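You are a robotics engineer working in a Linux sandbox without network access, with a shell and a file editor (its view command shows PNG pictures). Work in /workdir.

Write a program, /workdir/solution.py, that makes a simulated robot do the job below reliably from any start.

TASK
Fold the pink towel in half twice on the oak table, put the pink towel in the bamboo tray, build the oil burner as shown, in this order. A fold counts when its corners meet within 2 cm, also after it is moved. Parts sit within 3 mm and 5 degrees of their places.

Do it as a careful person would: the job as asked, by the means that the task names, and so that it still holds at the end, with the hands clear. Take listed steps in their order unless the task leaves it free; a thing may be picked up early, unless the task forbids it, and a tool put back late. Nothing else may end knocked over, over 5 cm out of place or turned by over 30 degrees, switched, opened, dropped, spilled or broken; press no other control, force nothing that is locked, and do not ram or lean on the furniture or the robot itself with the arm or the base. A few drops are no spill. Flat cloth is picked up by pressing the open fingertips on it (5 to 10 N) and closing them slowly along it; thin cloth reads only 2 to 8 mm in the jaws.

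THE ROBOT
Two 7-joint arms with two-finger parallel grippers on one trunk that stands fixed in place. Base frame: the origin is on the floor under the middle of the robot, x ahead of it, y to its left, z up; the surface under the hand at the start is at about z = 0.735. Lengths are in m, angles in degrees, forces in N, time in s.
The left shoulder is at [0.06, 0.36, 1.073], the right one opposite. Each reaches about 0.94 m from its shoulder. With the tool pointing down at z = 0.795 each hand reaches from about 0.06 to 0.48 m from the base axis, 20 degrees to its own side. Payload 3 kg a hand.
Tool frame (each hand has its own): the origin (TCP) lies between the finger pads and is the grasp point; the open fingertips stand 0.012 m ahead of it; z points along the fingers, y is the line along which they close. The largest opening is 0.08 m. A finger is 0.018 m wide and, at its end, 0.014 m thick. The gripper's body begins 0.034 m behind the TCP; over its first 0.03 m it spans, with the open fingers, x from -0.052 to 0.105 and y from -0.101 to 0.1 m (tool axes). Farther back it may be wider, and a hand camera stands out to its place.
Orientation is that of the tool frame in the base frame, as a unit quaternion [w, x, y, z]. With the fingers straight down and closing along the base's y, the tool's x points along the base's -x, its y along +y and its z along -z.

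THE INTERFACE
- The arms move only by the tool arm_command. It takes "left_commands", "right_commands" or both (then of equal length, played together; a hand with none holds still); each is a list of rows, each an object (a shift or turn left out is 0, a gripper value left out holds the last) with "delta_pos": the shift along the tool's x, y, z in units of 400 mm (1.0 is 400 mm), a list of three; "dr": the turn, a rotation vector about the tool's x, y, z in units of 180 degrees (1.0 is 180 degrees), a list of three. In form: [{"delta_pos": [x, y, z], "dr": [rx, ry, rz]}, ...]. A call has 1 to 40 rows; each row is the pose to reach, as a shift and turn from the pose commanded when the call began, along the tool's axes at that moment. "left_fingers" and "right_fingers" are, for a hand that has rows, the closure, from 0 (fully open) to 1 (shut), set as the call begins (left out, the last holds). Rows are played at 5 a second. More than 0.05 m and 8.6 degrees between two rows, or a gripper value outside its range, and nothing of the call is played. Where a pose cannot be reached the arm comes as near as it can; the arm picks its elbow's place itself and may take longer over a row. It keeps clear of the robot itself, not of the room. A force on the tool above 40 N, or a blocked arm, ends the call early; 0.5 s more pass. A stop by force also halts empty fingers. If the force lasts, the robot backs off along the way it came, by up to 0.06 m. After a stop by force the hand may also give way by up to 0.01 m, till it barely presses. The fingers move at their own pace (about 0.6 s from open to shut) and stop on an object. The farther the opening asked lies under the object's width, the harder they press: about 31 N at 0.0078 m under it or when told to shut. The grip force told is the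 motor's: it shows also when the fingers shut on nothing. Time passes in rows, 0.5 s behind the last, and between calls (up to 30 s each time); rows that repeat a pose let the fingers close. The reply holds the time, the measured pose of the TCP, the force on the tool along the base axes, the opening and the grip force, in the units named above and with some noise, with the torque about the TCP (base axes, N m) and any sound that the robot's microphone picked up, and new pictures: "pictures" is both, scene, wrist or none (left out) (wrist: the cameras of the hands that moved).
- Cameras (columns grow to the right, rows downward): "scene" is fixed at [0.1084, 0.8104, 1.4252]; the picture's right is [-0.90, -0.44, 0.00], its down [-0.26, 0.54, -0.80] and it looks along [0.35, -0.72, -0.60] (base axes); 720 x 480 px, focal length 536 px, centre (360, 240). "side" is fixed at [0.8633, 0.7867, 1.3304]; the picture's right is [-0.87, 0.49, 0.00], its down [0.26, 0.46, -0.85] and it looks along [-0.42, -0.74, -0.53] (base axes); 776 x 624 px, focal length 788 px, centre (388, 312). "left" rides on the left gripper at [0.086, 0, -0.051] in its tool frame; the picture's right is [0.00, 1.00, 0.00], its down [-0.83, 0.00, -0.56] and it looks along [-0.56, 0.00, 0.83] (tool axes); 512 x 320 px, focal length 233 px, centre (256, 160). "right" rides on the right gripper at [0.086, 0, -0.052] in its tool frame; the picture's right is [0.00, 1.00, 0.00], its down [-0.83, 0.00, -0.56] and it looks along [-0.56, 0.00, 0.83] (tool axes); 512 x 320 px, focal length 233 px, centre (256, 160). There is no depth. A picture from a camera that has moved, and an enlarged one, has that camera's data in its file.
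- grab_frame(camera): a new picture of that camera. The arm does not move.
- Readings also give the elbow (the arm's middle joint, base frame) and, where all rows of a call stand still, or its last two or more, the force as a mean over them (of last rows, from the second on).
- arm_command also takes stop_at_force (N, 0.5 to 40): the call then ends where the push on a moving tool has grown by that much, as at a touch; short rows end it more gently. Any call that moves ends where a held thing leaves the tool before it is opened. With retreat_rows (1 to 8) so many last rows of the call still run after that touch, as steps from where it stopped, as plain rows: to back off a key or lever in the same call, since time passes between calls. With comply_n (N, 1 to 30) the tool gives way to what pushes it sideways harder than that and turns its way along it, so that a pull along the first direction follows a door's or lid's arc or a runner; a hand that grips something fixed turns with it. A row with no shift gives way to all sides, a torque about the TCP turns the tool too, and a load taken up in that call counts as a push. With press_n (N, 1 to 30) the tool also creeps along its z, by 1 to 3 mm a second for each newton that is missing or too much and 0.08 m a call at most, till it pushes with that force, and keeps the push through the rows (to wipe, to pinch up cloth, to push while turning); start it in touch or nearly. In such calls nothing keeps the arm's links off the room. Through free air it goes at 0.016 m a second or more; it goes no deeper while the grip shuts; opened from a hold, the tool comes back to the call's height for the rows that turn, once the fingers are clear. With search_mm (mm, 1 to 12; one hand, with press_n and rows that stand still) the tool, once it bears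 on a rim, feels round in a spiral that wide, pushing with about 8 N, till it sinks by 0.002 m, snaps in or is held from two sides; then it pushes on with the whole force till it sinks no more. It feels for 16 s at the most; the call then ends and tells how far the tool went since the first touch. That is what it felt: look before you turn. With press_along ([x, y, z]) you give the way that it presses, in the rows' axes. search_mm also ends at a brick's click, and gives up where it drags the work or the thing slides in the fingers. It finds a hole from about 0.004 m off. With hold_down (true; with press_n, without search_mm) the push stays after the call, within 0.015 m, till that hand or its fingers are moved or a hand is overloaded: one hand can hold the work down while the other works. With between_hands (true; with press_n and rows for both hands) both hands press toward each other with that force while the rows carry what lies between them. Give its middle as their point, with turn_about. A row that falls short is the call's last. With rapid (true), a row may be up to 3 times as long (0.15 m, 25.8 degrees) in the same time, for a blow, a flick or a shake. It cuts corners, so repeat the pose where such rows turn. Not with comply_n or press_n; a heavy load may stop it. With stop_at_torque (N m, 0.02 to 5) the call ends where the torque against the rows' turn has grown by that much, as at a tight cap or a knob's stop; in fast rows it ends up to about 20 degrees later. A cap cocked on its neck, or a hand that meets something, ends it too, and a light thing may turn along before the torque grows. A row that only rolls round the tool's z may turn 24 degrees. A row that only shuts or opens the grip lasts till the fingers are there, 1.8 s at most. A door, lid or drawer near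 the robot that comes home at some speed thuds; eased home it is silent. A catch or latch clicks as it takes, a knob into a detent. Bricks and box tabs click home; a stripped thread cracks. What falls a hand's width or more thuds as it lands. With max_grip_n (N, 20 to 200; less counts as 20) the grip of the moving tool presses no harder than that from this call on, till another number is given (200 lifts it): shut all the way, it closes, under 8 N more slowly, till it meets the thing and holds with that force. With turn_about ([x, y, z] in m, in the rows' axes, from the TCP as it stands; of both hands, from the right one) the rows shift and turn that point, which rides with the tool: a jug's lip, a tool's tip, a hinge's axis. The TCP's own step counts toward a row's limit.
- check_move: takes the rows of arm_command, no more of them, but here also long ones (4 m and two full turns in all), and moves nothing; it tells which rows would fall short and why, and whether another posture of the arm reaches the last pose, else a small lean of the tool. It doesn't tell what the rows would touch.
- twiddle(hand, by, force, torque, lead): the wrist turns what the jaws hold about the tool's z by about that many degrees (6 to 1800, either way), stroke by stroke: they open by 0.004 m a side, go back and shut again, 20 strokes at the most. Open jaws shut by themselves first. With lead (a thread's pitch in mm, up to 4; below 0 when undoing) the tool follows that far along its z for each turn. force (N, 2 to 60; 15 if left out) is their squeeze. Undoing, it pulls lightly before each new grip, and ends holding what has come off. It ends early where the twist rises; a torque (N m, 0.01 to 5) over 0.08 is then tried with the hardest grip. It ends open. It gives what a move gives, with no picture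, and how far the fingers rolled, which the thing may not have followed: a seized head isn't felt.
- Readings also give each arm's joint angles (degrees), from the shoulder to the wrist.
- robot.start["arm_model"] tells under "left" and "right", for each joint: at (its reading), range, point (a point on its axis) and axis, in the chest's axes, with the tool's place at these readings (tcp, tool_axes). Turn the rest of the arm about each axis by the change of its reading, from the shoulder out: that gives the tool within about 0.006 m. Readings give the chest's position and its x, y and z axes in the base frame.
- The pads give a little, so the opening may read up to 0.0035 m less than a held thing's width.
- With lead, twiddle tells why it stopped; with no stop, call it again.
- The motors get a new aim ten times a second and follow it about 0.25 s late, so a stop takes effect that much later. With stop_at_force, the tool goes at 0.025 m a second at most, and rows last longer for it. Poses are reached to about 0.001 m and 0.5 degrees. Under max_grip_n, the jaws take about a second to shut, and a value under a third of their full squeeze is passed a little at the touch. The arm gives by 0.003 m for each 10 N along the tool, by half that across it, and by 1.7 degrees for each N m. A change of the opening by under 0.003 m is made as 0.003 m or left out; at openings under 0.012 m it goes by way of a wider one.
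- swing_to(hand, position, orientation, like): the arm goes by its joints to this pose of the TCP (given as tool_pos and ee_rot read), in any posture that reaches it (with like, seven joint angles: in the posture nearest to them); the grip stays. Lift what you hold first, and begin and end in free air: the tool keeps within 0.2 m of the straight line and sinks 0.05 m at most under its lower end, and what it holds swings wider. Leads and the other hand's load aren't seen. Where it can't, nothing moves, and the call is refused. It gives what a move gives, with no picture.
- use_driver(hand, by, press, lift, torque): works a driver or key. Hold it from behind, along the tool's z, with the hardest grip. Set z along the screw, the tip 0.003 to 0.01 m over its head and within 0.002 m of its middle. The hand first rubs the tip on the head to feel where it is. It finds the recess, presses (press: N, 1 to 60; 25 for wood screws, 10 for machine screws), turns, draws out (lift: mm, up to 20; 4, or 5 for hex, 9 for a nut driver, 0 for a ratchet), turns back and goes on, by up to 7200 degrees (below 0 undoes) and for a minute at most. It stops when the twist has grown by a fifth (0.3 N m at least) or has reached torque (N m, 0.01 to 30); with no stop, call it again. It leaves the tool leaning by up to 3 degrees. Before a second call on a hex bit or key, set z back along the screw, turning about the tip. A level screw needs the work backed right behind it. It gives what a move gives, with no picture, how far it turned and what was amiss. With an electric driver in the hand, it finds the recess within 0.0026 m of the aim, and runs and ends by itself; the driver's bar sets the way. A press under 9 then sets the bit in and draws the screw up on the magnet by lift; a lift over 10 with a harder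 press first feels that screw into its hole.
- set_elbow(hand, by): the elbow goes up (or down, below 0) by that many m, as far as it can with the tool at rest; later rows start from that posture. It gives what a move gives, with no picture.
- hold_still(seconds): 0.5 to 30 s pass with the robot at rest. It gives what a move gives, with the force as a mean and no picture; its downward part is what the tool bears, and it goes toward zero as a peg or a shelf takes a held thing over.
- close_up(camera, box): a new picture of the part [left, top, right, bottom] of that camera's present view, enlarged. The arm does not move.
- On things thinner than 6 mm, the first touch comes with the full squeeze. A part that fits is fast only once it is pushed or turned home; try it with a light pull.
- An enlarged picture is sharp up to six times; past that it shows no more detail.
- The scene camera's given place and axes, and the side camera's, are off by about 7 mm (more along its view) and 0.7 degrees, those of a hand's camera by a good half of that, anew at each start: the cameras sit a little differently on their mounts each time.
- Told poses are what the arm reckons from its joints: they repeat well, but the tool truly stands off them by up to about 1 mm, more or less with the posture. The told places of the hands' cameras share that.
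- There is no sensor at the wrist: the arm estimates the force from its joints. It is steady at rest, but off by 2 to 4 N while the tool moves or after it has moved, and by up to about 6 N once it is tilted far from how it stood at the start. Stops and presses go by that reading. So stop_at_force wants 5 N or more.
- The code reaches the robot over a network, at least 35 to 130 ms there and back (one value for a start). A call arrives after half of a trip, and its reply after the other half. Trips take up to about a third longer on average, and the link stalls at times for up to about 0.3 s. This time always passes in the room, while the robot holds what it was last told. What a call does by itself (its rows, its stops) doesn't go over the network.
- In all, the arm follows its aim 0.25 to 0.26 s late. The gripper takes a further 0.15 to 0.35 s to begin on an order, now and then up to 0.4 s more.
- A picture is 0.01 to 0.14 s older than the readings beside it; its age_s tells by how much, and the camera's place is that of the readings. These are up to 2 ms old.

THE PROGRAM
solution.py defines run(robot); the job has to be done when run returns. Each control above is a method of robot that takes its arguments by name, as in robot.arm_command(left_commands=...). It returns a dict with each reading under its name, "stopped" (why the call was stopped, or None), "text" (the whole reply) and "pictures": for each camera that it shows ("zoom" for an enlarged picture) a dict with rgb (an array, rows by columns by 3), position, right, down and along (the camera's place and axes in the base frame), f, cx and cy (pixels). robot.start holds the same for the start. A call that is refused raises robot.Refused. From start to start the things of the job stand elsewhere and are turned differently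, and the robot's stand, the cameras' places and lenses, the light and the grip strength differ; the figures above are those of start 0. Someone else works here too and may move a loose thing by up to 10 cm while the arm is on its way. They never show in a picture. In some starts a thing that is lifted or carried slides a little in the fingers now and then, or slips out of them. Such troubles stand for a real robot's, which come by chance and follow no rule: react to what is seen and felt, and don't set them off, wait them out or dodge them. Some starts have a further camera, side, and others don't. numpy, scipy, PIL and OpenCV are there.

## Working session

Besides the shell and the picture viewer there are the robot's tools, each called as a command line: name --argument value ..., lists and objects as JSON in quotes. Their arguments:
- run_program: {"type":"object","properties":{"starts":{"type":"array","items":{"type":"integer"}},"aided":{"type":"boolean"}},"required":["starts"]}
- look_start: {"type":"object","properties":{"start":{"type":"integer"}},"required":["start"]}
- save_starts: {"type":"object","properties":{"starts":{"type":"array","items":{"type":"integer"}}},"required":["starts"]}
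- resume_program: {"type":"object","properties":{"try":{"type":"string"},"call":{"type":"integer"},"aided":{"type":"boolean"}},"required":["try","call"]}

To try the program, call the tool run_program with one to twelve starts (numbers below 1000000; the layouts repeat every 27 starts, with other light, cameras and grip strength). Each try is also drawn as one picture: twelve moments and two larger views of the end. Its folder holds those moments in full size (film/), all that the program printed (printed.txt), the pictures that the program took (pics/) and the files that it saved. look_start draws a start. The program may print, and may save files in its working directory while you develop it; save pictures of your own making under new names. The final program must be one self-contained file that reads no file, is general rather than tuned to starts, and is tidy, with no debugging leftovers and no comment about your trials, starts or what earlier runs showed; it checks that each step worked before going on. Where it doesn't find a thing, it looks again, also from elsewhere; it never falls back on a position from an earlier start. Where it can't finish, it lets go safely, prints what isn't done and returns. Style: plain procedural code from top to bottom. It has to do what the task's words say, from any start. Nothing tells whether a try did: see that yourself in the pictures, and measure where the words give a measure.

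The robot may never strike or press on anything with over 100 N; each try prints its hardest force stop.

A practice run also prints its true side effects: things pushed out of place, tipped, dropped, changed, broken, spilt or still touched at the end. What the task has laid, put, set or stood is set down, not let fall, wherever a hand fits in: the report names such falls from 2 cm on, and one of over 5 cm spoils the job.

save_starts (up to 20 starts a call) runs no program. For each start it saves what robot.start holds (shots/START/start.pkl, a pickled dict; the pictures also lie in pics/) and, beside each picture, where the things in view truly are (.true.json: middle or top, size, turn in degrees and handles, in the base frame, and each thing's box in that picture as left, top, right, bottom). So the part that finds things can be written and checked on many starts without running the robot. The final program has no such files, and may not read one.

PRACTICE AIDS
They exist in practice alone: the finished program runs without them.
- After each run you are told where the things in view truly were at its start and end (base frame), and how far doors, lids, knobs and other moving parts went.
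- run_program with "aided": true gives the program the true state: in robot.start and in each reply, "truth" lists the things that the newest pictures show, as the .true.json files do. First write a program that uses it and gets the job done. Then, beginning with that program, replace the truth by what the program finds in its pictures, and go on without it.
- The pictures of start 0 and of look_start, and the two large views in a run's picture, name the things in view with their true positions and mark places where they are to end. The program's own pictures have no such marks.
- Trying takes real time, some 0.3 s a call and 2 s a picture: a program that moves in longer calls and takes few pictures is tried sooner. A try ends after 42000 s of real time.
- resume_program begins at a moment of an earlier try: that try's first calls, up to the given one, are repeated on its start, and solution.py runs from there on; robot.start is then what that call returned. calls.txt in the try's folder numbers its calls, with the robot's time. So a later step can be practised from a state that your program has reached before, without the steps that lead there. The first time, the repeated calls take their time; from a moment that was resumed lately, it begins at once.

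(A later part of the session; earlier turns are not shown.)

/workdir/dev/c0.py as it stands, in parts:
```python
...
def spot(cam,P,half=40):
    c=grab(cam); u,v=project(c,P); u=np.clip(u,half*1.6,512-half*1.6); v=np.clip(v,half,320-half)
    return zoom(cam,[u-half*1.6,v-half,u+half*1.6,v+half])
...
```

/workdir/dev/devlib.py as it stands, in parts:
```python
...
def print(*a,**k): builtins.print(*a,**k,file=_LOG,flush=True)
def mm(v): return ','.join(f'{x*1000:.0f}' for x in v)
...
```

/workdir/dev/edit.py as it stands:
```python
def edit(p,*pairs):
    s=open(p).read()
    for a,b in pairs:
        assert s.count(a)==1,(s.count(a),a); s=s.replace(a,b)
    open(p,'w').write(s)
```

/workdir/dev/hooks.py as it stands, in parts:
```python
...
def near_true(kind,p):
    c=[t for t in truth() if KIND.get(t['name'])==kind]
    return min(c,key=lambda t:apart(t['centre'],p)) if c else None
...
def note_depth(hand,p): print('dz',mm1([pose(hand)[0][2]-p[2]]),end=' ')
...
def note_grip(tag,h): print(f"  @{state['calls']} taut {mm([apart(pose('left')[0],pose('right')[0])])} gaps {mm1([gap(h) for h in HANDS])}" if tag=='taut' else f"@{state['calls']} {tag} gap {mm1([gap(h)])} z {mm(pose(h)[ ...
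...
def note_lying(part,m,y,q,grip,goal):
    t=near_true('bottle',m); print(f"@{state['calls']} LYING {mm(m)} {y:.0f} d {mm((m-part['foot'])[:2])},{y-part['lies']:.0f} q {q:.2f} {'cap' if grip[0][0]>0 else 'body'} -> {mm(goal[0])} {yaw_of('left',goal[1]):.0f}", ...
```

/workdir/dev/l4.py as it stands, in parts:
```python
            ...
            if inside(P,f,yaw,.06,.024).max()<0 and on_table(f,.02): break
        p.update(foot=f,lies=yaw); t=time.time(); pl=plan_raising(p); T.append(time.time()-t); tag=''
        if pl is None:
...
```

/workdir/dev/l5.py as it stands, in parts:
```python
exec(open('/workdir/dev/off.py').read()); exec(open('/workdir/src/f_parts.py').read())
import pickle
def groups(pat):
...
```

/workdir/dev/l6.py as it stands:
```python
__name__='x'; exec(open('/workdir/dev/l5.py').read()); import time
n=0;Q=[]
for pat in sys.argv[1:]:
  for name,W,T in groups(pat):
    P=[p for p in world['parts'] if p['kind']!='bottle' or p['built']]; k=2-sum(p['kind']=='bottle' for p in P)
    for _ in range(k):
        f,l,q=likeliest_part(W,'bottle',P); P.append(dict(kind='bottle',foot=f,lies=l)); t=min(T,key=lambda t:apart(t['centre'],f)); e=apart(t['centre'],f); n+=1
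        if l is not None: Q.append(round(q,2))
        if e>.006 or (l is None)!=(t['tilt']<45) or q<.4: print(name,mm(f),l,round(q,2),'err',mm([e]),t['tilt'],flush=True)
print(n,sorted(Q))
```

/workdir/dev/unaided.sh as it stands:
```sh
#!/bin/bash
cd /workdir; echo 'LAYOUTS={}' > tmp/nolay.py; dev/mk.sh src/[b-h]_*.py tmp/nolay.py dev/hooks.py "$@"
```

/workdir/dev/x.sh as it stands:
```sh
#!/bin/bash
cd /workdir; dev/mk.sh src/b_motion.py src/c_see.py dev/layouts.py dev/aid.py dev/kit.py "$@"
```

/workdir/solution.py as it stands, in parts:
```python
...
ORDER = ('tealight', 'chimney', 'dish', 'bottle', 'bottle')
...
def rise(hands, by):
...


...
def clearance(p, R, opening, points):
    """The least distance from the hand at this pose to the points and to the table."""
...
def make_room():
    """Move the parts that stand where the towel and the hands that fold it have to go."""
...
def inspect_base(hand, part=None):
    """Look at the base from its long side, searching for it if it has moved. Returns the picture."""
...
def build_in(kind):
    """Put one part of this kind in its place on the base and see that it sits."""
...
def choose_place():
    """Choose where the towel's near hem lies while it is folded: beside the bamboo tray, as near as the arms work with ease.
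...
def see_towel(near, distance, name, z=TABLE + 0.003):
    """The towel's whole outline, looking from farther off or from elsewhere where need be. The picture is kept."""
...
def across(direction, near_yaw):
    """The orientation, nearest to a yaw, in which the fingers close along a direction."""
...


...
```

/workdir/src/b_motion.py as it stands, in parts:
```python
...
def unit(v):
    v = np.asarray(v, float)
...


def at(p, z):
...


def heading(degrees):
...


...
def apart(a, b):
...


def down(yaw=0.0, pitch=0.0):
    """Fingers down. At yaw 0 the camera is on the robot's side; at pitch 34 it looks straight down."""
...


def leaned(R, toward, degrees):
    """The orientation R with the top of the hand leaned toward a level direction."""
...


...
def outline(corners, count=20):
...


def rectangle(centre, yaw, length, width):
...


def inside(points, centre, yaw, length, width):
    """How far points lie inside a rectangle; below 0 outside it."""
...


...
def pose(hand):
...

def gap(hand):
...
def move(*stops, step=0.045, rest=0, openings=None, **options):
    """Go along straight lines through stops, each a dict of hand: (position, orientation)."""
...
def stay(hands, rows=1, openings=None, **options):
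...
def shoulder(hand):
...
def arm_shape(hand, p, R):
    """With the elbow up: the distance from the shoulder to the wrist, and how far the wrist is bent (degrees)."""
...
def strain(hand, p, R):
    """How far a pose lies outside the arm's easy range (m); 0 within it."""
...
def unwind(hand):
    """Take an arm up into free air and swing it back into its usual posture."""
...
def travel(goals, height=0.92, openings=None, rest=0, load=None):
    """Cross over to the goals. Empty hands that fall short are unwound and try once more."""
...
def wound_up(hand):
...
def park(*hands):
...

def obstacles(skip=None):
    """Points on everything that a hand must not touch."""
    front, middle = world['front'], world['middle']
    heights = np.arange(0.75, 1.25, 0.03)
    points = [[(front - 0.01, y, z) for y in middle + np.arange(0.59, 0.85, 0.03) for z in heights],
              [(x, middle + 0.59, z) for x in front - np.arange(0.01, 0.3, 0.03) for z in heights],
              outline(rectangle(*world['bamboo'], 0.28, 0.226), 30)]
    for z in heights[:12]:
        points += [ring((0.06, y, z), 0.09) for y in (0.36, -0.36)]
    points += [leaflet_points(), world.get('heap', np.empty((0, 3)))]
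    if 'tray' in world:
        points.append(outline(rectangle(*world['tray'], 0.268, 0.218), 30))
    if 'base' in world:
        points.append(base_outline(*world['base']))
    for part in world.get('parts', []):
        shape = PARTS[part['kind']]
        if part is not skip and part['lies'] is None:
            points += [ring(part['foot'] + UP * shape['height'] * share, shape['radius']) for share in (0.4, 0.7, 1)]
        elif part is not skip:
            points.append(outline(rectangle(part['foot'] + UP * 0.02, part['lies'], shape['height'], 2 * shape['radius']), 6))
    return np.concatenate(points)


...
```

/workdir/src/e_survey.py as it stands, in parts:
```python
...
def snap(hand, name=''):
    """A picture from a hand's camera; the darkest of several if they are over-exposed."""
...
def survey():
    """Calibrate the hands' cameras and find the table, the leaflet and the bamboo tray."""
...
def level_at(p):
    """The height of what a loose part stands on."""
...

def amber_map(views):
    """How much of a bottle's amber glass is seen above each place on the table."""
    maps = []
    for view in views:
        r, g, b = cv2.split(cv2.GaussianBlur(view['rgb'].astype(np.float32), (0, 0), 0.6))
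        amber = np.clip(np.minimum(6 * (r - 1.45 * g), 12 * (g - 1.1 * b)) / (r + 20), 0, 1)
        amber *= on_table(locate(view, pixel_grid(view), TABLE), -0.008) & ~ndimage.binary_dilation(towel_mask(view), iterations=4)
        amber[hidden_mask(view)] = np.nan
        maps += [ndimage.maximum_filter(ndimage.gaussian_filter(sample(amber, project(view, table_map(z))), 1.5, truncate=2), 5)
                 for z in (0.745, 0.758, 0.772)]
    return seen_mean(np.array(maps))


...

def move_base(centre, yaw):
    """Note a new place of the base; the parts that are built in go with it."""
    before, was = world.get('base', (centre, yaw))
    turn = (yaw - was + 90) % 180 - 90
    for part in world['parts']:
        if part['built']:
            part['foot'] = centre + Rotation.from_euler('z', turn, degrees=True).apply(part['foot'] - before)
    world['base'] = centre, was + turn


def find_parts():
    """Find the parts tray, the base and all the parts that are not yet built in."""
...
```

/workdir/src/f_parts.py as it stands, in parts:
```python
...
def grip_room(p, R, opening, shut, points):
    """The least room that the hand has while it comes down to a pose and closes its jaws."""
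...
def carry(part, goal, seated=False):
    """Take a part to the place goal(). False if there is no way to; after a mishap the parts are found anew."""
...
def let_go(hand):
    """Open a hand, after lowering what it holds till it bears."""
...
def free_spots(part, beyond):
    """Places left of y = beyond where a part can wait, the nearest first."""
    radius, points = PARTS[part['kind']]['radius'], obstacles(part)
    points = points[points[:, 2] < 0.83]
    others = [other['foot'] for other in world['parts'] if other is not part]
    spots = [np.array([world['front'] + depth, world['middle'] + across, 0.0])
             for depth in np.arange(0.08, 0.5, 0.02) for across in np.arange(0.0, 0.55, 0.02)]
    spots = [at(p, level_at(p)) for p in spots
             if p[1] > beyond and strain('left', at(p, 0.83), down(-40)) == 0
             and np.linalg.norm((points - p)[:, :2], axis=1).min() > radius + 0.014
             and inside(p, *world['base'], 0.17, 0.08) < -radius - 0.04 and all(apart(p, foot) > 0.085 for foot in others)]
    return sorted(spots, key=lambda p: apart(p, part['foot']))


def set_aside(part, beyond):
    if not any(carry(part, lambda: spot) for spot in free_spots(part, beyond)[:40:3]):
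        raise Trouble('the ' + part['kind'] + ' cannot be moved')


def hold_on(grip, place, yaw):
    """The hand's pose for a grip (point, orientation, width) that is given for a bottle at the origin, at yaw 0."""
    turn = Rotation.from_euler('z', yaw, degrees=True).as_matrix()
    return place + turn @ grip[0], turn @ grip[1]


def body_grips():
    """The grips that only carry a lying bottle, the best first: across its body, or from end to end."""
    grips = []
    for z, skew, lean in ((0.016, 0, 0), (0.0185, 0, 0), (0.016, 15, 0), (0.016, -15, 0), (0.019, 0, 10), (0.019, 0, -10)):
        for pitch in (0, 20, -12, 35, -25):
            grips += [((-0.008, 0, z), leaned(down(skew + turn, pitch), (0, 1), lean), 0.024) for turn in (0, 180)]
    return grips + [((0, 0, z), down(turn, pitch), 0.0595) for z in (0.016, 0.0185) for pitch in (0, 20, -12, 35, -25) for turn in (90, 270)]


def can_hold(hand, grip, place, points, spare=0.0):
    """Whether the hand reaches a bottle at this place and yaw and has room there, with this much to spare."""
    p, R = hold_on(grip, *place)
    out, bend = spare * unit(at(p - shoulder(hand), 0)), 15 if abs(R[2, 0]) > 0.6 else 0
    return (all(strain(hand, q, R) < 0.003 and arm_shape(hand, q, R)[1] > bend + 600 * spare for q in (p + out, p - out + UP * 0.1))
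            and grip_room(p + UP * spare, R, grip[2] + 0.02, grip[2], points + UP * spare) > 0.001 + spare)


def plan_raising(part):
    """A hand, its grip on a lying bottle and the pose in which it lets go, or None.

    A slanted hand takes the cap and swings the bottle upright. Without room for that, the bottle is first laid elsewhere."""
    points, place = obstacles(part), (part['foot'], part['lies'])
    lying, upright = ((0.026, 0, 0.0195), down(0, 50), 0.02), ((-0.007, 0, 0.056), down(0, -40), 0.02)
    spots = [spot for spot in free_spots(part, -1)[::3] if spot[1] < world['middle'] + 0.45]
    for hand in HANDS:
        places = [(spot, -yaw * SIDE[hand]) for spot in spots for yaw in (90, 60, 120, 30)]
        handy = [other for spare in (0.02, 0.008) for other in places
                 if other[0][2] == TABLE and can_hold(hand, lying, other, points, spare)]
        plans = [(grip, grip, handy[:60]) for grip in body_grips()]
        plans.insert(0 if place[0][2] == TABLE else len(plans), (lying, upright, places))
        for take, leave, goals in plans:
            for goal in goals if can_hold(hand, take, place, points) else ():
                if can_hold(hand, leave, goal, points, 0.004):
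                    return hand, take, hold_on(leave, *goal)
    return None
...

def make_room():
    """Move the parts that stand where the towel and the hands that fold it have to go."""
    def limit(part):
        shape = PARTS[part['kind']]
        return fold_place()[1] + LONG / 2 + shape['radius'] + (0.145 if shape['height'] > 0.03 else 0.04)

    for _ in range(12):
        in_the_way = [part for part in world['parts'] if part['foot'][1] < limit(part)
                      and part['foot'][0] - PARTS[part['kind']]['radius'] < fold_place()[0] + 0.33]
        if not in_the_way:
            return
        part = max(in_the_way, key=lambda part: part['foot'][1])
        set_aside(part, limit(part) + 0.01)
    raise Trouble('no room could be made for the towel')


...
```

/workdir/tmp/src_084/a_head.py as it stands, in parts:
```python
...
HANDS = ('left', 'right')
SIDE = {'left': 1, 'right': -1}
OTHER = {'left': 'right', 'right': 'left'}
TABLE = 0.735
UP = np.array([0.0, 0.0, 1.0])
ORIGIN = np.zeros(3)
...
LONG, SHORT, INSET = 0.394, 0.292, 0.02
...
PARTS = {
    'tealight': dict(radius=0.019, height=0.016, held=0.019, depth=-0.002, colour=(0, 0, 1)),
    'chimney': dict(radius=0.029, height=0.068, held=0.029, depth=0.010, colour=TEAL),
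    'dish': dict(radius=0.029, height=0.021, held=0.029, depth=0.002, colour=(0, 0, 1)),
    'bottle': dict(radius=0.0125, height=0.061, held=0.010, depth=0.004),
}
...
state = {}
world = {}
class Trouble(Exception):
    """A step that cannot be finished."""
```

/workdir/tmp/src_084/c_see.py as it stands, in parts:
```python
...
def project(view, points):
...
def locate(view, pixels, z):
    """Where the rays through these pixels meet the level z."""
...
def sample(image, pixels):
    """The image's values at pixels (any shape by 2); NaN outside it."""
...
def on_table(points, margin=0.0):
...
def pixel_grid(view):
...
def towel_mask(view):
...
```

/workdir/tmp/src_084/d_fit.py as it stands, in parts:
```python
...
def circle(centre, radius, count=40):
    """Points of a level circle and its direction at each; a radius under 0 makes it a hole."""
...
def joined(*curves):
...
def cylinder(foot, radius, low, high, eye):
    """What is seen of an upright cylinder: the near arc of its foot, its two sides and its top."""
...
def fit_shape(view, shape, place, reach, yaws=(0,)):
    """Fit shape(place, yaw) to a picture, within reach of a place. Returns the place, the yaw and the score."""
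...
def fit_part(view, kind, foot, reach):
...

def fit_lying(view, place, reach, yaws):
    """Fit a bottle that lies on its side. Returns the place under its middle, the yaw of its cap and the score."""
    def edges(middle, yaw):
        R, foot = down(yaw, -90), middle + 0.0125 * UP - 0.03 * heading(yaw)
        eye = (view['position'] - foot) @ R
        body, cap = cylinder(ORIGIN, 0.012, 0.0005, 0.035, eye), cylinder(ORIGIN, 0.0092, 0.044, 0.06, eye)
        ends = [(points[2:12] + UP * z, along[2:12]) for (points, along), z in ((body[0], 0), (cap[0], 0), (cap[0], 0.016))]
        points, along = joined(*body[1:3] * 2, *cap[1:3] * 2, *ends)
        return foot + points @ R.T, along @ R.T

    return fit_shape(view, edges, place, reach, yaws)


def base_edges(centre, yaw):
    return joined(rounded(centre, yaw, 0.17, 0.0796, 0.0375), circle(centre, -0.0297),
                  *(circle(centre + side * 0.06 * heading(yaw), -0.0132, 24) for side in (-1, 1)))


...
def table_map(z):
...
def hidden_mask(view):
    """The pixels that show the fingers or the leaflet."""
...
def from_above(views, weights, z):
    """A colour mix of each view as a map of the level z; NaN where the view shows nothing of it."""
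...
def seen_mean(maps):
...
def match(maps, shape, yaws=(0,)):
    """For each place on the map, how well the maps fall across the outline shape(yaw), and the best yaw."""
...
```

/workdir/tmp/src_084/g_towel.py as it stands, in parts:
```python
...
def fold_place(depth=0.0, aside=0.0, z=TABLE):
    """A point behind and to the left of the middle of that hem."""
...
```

```bash
cd /workdir && cp -r src tmp/src_085 && python3 - <<'EOF'
import sys,re; sys.path.insert(0,'dev')
from edit import edit
def between(p,a,b,new):
    s=open(p).read(); i=s.index(a); j=s.index(b,i); open(p,'w').write(s[:i]+new+s[j:])
between('src/d_fit.py','def fit_lying','def base_edges','''def fit_lying(view, kind, place, reach, yaws):
    """Fit a bottle or the chimney on its side. Returns the place under its middle, the yaw of its top and the score."""
    pieces = [(0.012, 0.001, 0.0355), (0.0092, 0.0445, 0.0605)] if kind == 'bottle' else [(0.029, 0, 0.068)]

    def edges(middle, yaw):
        R, foot = down(yaw, -90), middle + PARTS[kind]['radius'] * UP - PARTS[kind]['height'] / 2 * heading(yaw)
        tubes = [cylinder(ORIGIN, *piece, (view['position'] - foot) @ R) for piece in pieces]
        sides = [side for tube in tubes for side in tube[1:3]]
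        ends = [(tube[0][0][2:12], tube[0][1][2:12]) for tube in tubes]
        top = ends[-1][0] + UP * (pieces[-1][2] - pieces[-1][1]), ends[-1][1]
        points, along = joined(*sides, *sides, *ends, top)
        return foot + points @ R.T, along @ R.T

    return fit_shape(view, edges, place, reach, yaws)


''')
between('src/e_survey.py','def amber_map','def move_base','''def colour_map(views, kind):
    """How much of a bottle's amber, or of the chimney's teal, is seen above each place on the table."""
    maps = []
    for view in views:
        r, g, b = cv2.split(cv2.GaussianBlur(view['rgb'].astype(np.float32), (0, 0), 0.6))
        tint = np.clip((np.minimum(6 * (r - 1.45 * g), 12 * (g - 1.1 * b)) if kind == 'bottle' else 8 * (g - 1.1 * r)) / (r + 20), 0, 1)
        tint *= on_table(locate(view, pixel_grid(view), TABLE), -0.008) & ~ndimage.binary_dilation(towel_mask(view), iterations=4)
        tint[hidden_mask(view)] = np.nan
        maps += [ndimage.maximum_filter(ndimage.gaussian_filter(sample(tint, project(view, table_map(z))), 1.5, truncate=2), 5)
                 for z in (0.745, 0.758, 0.772)]
    return seen_mean(np.array(maps))


def fallen_part(views, kind, guess, foot):
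    """The fit of a lying part near a guess, if the nearest pictures agree on it more than on one that stands on this foot."""
    views, fits = sorted(views, key=lambda view: apart(view['position'], guess))[:3], []
    for middle, yaw, _ in (fit_lying(view, kind, guess, 0.03, np.arange(0, 360, 12)) for view in views[:2]):
        for back, turn in ((0, 0), (0, 180), (0.017, 180)):
            each = [fit_lying(view, kind, middle - back * heading(yaw), 0.004, [yaw + turn]) for view in views]
            fits.append((np.mean([fit[2] for fit in each]), max(each, key=lambda fit: fit[2])))
    lying, fit = max(fits, key=lambda fit: fit[0])
    standing = np.mean([fit_part(view, kind, foot, 0.004)[1] for view in views])
    return (at(fit[0], level_at(fit[0])), *fit[1:]) if lying > max(0.38, standing) else None


def guesses(views, kind):
    """Places where a part of this kind may be, each with a weight and with whether it may lie on its side there."""
    shape, grid = PARTS[kind], table_map(TABLE)
    maps, found = [], []
    if kind == 'bottle':
        maps.append((colour_map(views, kind), 5, True))
    else:
        rim = circle(ORIGIN, shape['radius'])
        maps.append((match(from_above(views, shape['colour'], TABLE + 0.002 + shape['height']), lambda yaw: rim)[0], 5, False))
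    if kind == 'chimney':
        maps.append((ndimage.gaussian_filter(colour_map(views, kind) * (inside(grid, *world['base'], 0.17, 0.08) < 0), 6), 1, True))
    for hints, count, may_lie in maps:
        hints[~on_table(grid) | (inside(grid, *world['bamboo'], 0.284, 0.23) > -0.015)] = 0
        for _ in range(count):
            cell = np.unravel_index(np.argmax(hints), hints.shape)
            found.append((at(grid[cell], level_at(grid[cell])), np.sqrt(max(hints[cell], 0)), may_lie))
            hints[np.linalg.norm(grid - grid[cell], axis=2) < 0.03] = 0
    return found


def likeliest_part(views, kind, taken):
    """The likeliest part of a kind, away from those taken: its place, its yaw if it lies on its side, and its score."""
    best = ORIGIN, None, 0
    for guess, weight, may_lie in guesses(views, kind):
        fits = [(foot, None, score) for foot, score in (fit_part(view, kind, guess, 0.012) for view in views)]
        foot, _, score = max(fits, key=lambda fit: fit[2])
        fallen = may_lie and 0.8 * weight > max(0.27, best[2]) and score < 0.7 and fallen_part(views, kind, guess, foot)
        if fallen:
            fits, weight = [fallen], max(weight, 0.75)
        for foot, lies, score in fits:
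            if score * weight > best[2] and all(apart(foot, part['foot']) > extent(part) + 0.01 for part in taken):
                best = foot, lies, score * weight
    return best


''')
edit('src/b_motion.py',("def obstacles(skip=None):",'''def extent(part):
    """How far a part reaches out from its middle, seen from above."""
    shape = PARTS[part['kind']]
    return shape['radius'] if part['lies'] is None else np.hypot(shape['radius'], shape['height'] / 2)


def obstacles(skip=None):'''),
("""            points.append(outline(rectangle(part['foot'] + UP * 0.02, part['lies'], shape['height'], 2 * shape['radius']), 6))
""","""            points += [outline(rectangle(part['foot'] + UP * shape['radius'] * k, part['lies'], shape['height'], 2 * shape['radius']), 6)
                       for k in (1, 1.8)]
"""))
between('src/f_parts.py','def set_aside','def make_room','''def hold_on(grip, place, yaw):
    """The hand's pose for a grip (point, orientation, width) that is given for a part at the origin, at yaw 0."""
    turn = Rotation.from_euler('z', yaw, degrees=True).as_matrix()
    return place + turn @ grip[0], turn @ grip[1]


def body_grips(kind):
    """The grips that only carry a lying part, the best first: across its body, or a bottle from end to end."""
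    if kind == 'chimney':
        return [((x, 0, 0.034), down(turn, pitch), 0.057)
                for x, pitch in ((0, 0), (0, 12), (0, -12), (0.02, 0), (-0.02, 0)) for turn in (0, 180)]
    pitches, grips = (0, 20, -12, 35, -25), []
    for z, skew, lean in ((0.016, 0, 0), (0.0185, 0, 0), (0.016, 15, 0), (0.016, -15, 0), (0.019, 0, 10), (0.019, 0, -10)):
        grips += [((-0.008, 0, z), leaned(down(skew + turn, pitch), (0, 1), lean), 0.024) for pitch in pitches for turn in (0, 180)]
    return grips + [((0, 0, z), down(turn, pitch), 0.06) for z in (0.016, 0.0185) for pitch in pitches for turn in (90, 270)]


def can_hold(hand, grip, place, points, spare=0.0):
    """Whether the hand reaches a part at this place and yaw and has room there, with this much to spare."""
    p, R = hold_on(grip, *place)
    out, bend = spare * unit(at(p - shoulder(hand), 0)), 15 if abs(R[2, 0]) > 0.6 else 0
    return (all(strain(hand, q, R) < 0.003 and arm_shape(hand, q, R)[1] > bend + 600 * spare for q in (p + out, p - out + UP * 0.1))
            and grip_room(p + UP * spare, R, grip[2] + 0.02, grip[2], points + UP * spare) > 0.001 + spare)


def plan_lying(part, beyond, stand_up):
    """A hand, its grip on a lying part and the pose in which it lets go, or None.

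    To stand it up, a slanted hand takes its top and swings it upright. Without room for that, it is first laid elsewhere."""
    shape, points, place = PARTS[part['kind']], obstacles(part), (part['foot'], part['lies'])
    top, z = shape['height'] - shape['depth'], max(0.0195, shape['radius'] + 0.002)
    lying = (top - shape['height'] / 2, 0, z), down(0, 50), 2 * shape['held']
    upright = (shape['radius'] - z, 0, top), down(0, -40), 2 * shape['held']
    spots = [spot for spot in free_spots(part, beyond)[::2] if spot[1] < world['middle'] + 0.45 or not stand_up]
    for hand in HANDS:
        goals = places = [(spot, -yaw * SIDE[hand]) for spot in spots for yaw in (90, 60, 120, 30)]
        if stand_up:
            goals = [other for spare in (0.02, 0.008, 0.004) for other in places
                     if other[0][2] == TABLE and can_hold(hand, lying, other, points, spare)]
        plans = [(grip, grip, goals[:120]) for grip in body_grips(part['kind'])]
        if stand_up:
            plans.insert(0 if place[0][2] == TABLE else len(plans), (lying, upright, places))
        for take, leave, ends in plans:
            for end in ends if can_hold(hand, take, place, points) else ():
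                if can_hold(hand, leave, end, points, 0.004):
                    return hand, take, hold_on(leave, *end)
    return None


def carry_lying(part, hand, grip, goal):
    """Take a lying part with this grip and set it down with the hand at the goal."""
    park(OTHER[hand])
    p, R = hold_on(grip, part['foot'], part['lies'])
    travel({hand: (p + UP * 0.06, R)}, 0.92, {hand: max(0.048, grip[2] + 0.02)}, rest=1)
    middle, yaw, score = fit_lying(snap(hand, 'lying'), part['kind'], part['foot'], 0.012, part['lies'] + np.arange(-12, 13, 3))
    note_lying(part, middle, yaw, score, grip, goal)  # DEV
    p, R = hold_on(grip, middle, yaw)
    if score > 0.3 and move({hand: (p + UP * 0.04, R)}, openings={hand: grip[2] + 0.02}):
        move({hand: (p, R)}, step=0.004, stop_at_force=8)
        stay([hand], 1, {hand: 0}, max_grip_n=20)
        note_grip('raise', hand)  # DEV
        p, R = goal
        if abs(gap(hand) - grip[2]) < 0.003 and travel({hand: (p + UP * 0.015, R)}, 0.85, rest=2, load=part):
            move({hand: (p - UP * 0.006, R)}, step=0.0015, stop_at_force=5)
            note_depth(hand, p)  # DEV
            stay([hand], 2, {hand: grip[2] + 0.02})
        let_go(hand)
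    travel({hand: (at(pose(hand)[0], 0.95), down(-40 * SIDE[hand]))}, 0.95)
    if wound_up(hand):
        unwind(hand)


def move_fallen(part, beyond, stand_up):
    """Move a part that lies on its side or, if there is no room to grip it, the nearest part that stands beside it."""
    plan = plan_lying(part, beyond, stand_up)
    if plan:
        return carry_lying(part, *plan)
    standing = [other for other in world['parts'] if not other['built'] and other['lies'] is None]
    for other in sorted(standing, key=lambda other: apart(other['foot'], part['foot']) - PARTS[other['kind']]['height']):
        spots = [spot for spot in free_spots(other, beyond) if apart(spot, part['foot']) > 0.17]
        if apart(other['foot'], part['foot']) < 0.15 and any(carry(other, lambda: spot) for spot in spots[:40:3]):
            return
    raise Trouble('the ' + part['kind'] + ' has fallen over and cannot be gripped')


def set_aside(part, beyond):
    if part['lies'] is not None:
        move_fallen(part, beyond, False)
    elif not any(carry(part, lambda: spot) for spot in free_spots(part, beyond)[:40:3]):
        raise Trouble('the ' + part['kind'] + ' cannot be moved')


def take_stock():
    """Find the parts anew. Those that have fallen over are stood up once the towel has left room for that."""
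    for tries in range(11):
        find_parts()
        fallen = [part for part in world['parts'] if part['lies'] is not None]
        if not fallen or 'heap' in world:
            return
        if tries < 10:
            move_fallen(fallen[0], -1, True)
    raise Trouble('the ' + fallen[0]['kind'] + ' has fallen over and could not be stood up')


''')
edit('src/f_parts.py',
("radius, points = PARTS[part['kind']]['radius'], obstacles(part)","radius, points = extent(part), obstacles(part)"),
("""        shape = PARTS[part['kind']]
        return fold_place()[1] + LONG / 2 + shape['radius'] + (0.145 if shape['height'] > 0.03 else 0.04)
""","""        return fold_place()[1] + LONG / 2 + extent(part) + (0.145 if PARTS[part['kind']]['height'] > 0.03 else 0.04)
"""),
("part['foot'][0] - PARTS[part['kind']]['radius'] <","part['foot'][0] - extent(part) <"),
("set_aside(part, limit(part) + 0.01)","set_aside(part, limit(part) + (0.01 if part['lies'] is None else 0.025))"))
edit('dev/hooks.py',("near_true('bottle',m); print(f\"@{state['calls']} LYING","near_true(part['kind'],m); print(f\"@{state['calls']} LYING {part['kind']}"))
EOF
cat > dev/l9.py <<'EOF'
__name__='x'; exec(open('/workdir/dev/l5.py').read()); import time
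for pat in sys.argv[1:]:
  for name,W,T in groups(pat):
    if any(p['kind']=='chimney' and p['built'] for p in world['parts']): continue
    t0=time.time(); f,l,q=likeliest_part(W,'chimney',[p for p in world['parts'] if p['built']]); t=[t for v in W for t in v['truth'] if t['name']=='burner chimney']
    if t: e=apart(t[0]['centre'],f); print(name,l and round(l),round(q,2),mm([e]),t[0]['tilt'],f'{time.time()-t0:.0f}s',end=' | ',flush=True)
EOF
(python3 dev/l9.py '085_start4' '085_start[0258]' > tmp/o1.txt 2>&1 & python3 dev/l6.py '085_start[58]' '085_start12' '084_start0' > tmp/o2.txt 2>&1; wait); cat tmp/o1.txt; echo; cat tmp/o2.txt | sed 's/np.float64//g'
```

```text
4@18 None 0.81 3 0 2s | 4@33 None 0.8 3 0 2s | 4@52 None 0.81 3 0 1s | 4@82 None 0.8 3 0 1s | 4@116 286 0.77 2 90 5s | 4@124 107 0.8 3 90 5s | 4@136 107 0.76 3 90 5s | 4@144 107 0.82 3 90 5s | 4@156 105 0.75 3 90 4s | 4@164 107 0.82 2 90 5s | 4@176 105 0.77 3 90 5s | 4@184 287 0.82 2 90 5s | 4@196 107 0.77 3 90 5s | 4@204 107 0.81 2 90 5s | 4@216 105 0.77 2 90 5s | 4@224 107 0.81 2 90 5s | 0@18 None 0.64 2 0 2s | 0@33 None 0.6 1 0 2s | 0@52 None 0.61 2 0 2s | 2@18 None 0.54 3 0 5s | 2@33 None 0.53 3 0 5s | 2@52 None 0.53 3 0 4s | 2@76 None 0.53 3 0 4s | 2@101 None 0.52 2 0 4s | 2@131 None 0.52 3 0 4s | 5@18 None 0.6 1 0 2s | 5@33 None 0.65 0 0 2s | 5@41 None 0.53 0 0 4s | 8@19 None 0.74 1 0 2s | 8@36 None 0.75 2 0 2s | 8@44 None 0.72 1 0 1s | 8@63 None 0.77 2 0 2s | 8@83 None 0.76 1 0 2s | 8@124 None 0.8 1 0 2s | 
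5@33 557,163,739 150.16149763754925 0.36 err 1 90
8@36 678,221,735 None 0.29 err 12 90
0@145 546,318,739 0.06657315653630883 0.39 err 6 90
0@176 547,318,739 0.5545192472565157 0.4 err 6 90
0@195 546,318,739 0.7102488399878305 0.38 err 6 90
66 [(0.36), (0.38), (0.39), (0.4), (0.4), (0.41), (0.45), (0.47), (0.48), (0.48), (0.48), (0.49), (0.53), (0.54), (0.54), (0.56), (0.57), (0.7), (0.71)]
```

```bash
cd /workdir && python3 - <<'EOF'
import sys,re; sys.path.insert(0,'dev')
from edit import edit
edit('src/e_survey.py',("""        maps.append((ndimage.gaussian_filter(colour_map(views, kind) * (inside(grid, *world['base'], 0.17, 0.08) < 0), 6), 1, True))
""","""        teal = colour_map(views, kind) * (inside(grid, *world['base'], 0.17, 0.08) < 0)
        maps.append((0.3 * ndimage.gaussian_filter(teal, 6), 1, True))
"""))
EOF
cat > dev/top.py <<'EOF'
def _run(robot):
    state.update(robot=robot,now=robot.start)
    survey(); find_parts(); choose_place()
    edge = see_towel(fold_place(0.15), 0.38, 'heap')
    heap = np.concatenate([edge.mean(0) + (edge[::3] - edge.mean(0)) * share for share in np.arange(0.2, 1.01, 0.1)])
    world['heap'] = np.concatenate([heap + UP * z for z in (0.005, 0.025)])
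    rng=np.random.default_rng(int(robot.start['left_tool_pos'][0]*1e4+robot.start['right_tool_pos'][2]*1e4))
    try:
        def topple(kinds,ymax=1):
            park('right')
            for part in rng.permutation([p for p in world['parts'] if p['kind'] in kinds and not p['built'] and p['foot'][1]<ymax]):
                r=PARTS[part['kind']]['radius']
                for yaw in rng.permutation(np.arange(0,360,15)):
                    h=heading(yaw); a,b=(part['foot']+h*k+UP*.064 for k in(-.035,.03)); R=across(np.cross(h,UP),-40); P=obstacles(part)
                    if part['kind']=='chimney':
                        up=((-.002,0,.058),down(0,-40),.058); ly=((.024,0,.033),down(0,50),.058)
                        G=[(s,y) for s in free_spots(part,-1)[::5] for y in (-90,-120,-60) if s[1]<ymax and can_hold('left',ly,(s,y),P,.004)] if can_hold('left',up,(part['foot'],yaw),P,.004) and yaw>200 else []
                        if G:
                            p,R=hold_on(up,part['foot'],yaw); travel({'left':(p+UP*.05,R)},.92,{'left':.08}); move({'left':(p,R)},step=.01); stay(['left'],1,{'left':0},max_grip_n=20)
                            travel({'left':hold_on(ly,*G[0])},.87,load=part,rest=2); stay(['left'],1,{'left':.08}); rise(['left'],.1); print('TOPPLE chimney',mm(G[0][0])); take_stock(); return True
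                    elif on_table(part['foot']+h*.07,.05) and all(strain('left',q,R)==0 and clearance(q,R,0,P)>.008 for q in(a,b)):
                        travel({'left':(a,R)},.92,{'left':0}); move({'left':(b,R)},step=.012); rise(['left'],.06); print('TOPPLE',mm(part['foot']),yaw); take_stock(); return True
        first=topple(('bottle','chimney'),fold_place()[1]+LONG/2+.15); make_room(); del world['heap']
        park('left'); c=edge.mean(0); R=down(40); travel({'right':(at(c,.8),R)},.9,{'right':.06}); move({'right':(at(c,.752),R)},step=.005,stop_at_force=10); stay(['right'],2,{'right':0})
        b=world['bamboo'][0]; move({'right':(at(c,1.0),R)},{'right':(at(b,1.0),R)},{'right':(at(b,.8),R)},step=.03); stay(['right'],1,{'right':.08}); rise(['right'],.1)
        take_stock(); inspect_base('left'); which=3 if first or rng.random()<.4 else 1
        for k,kind in enumerate(ORDER):
            if k==which and not topple((kind,)): which=3
            build_in(kind)
    except Trouble as t: print('TROUBLE',t)
    park(*HANDS)
EOF
dev/full.sh dev/top.py; python3 dev/lint.py solution.py | grep -v "unused local" | head; python3 dev/l9.py '085_start4' | cut -c1-400; sed -i 's/plan_raising(p)/plan_lying(p,(world["bamboo"][0][1]+.128+LONG+.2 if not stage else -1),bool(stage))/g' dev/l4.py; python3 dev/l4.py 3 | tail
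```

```text
unused ['time', 'warnings', 'OP2', 'experiment']
longest 29033
4@18 None 0.81 3 0 1s | 4@33 None 0.79 3 0 1s | 4@52 None 0.81 3 0 1s | 4@82 None 0.8 3 0 1s | 4@116 286 0.61 2 90 4s | 4@124 107 0.62 3 90 4s | 4@136 107 0.6 3 90 4s | 4@144 None 0.44 179 90 1s | 4@156 105 0.59 3 90 4s | 4@164 None 0.43 179 90 1s | 4@176 105 0.6 3 90 4s | 4@184 287 0.64 2 90 4s | 4@196 107 0.61 3 90 4s | 4@204 107 0.63 2 90 4s | 4@216 105 0.61 2 90 4s | 4@224 107 0.63 2 90 4s | 
24 0 604,130,735 62 base -51 rim -59 r 591
[((0, 'cleared l body'), 2), ((0, 'cleared none'), 1), ((0, 'l body'), 21), ((0, 'l ends'), 2), ((1, 'cleared r body'), 1), ((1, 'l body'), 40), ((1, 'l cap'), 8), ((1, 'l ends'), 4), ((1, 'r body'), 1)] 0.4460258185863495 1.4060497283935547
```

```bash
cd /workdir && sed -i 's/(0.3 \* ndimage.gaussian_filter(teal, 6), 1, True)/(0.42 * ndimage.gaussian_filter(teal, 6), 1, True)/' src/e_survey.py && dev/full.sh dev/top.py && grep -c "0.42 \* ndimage" solution.py
```

```text
1
```

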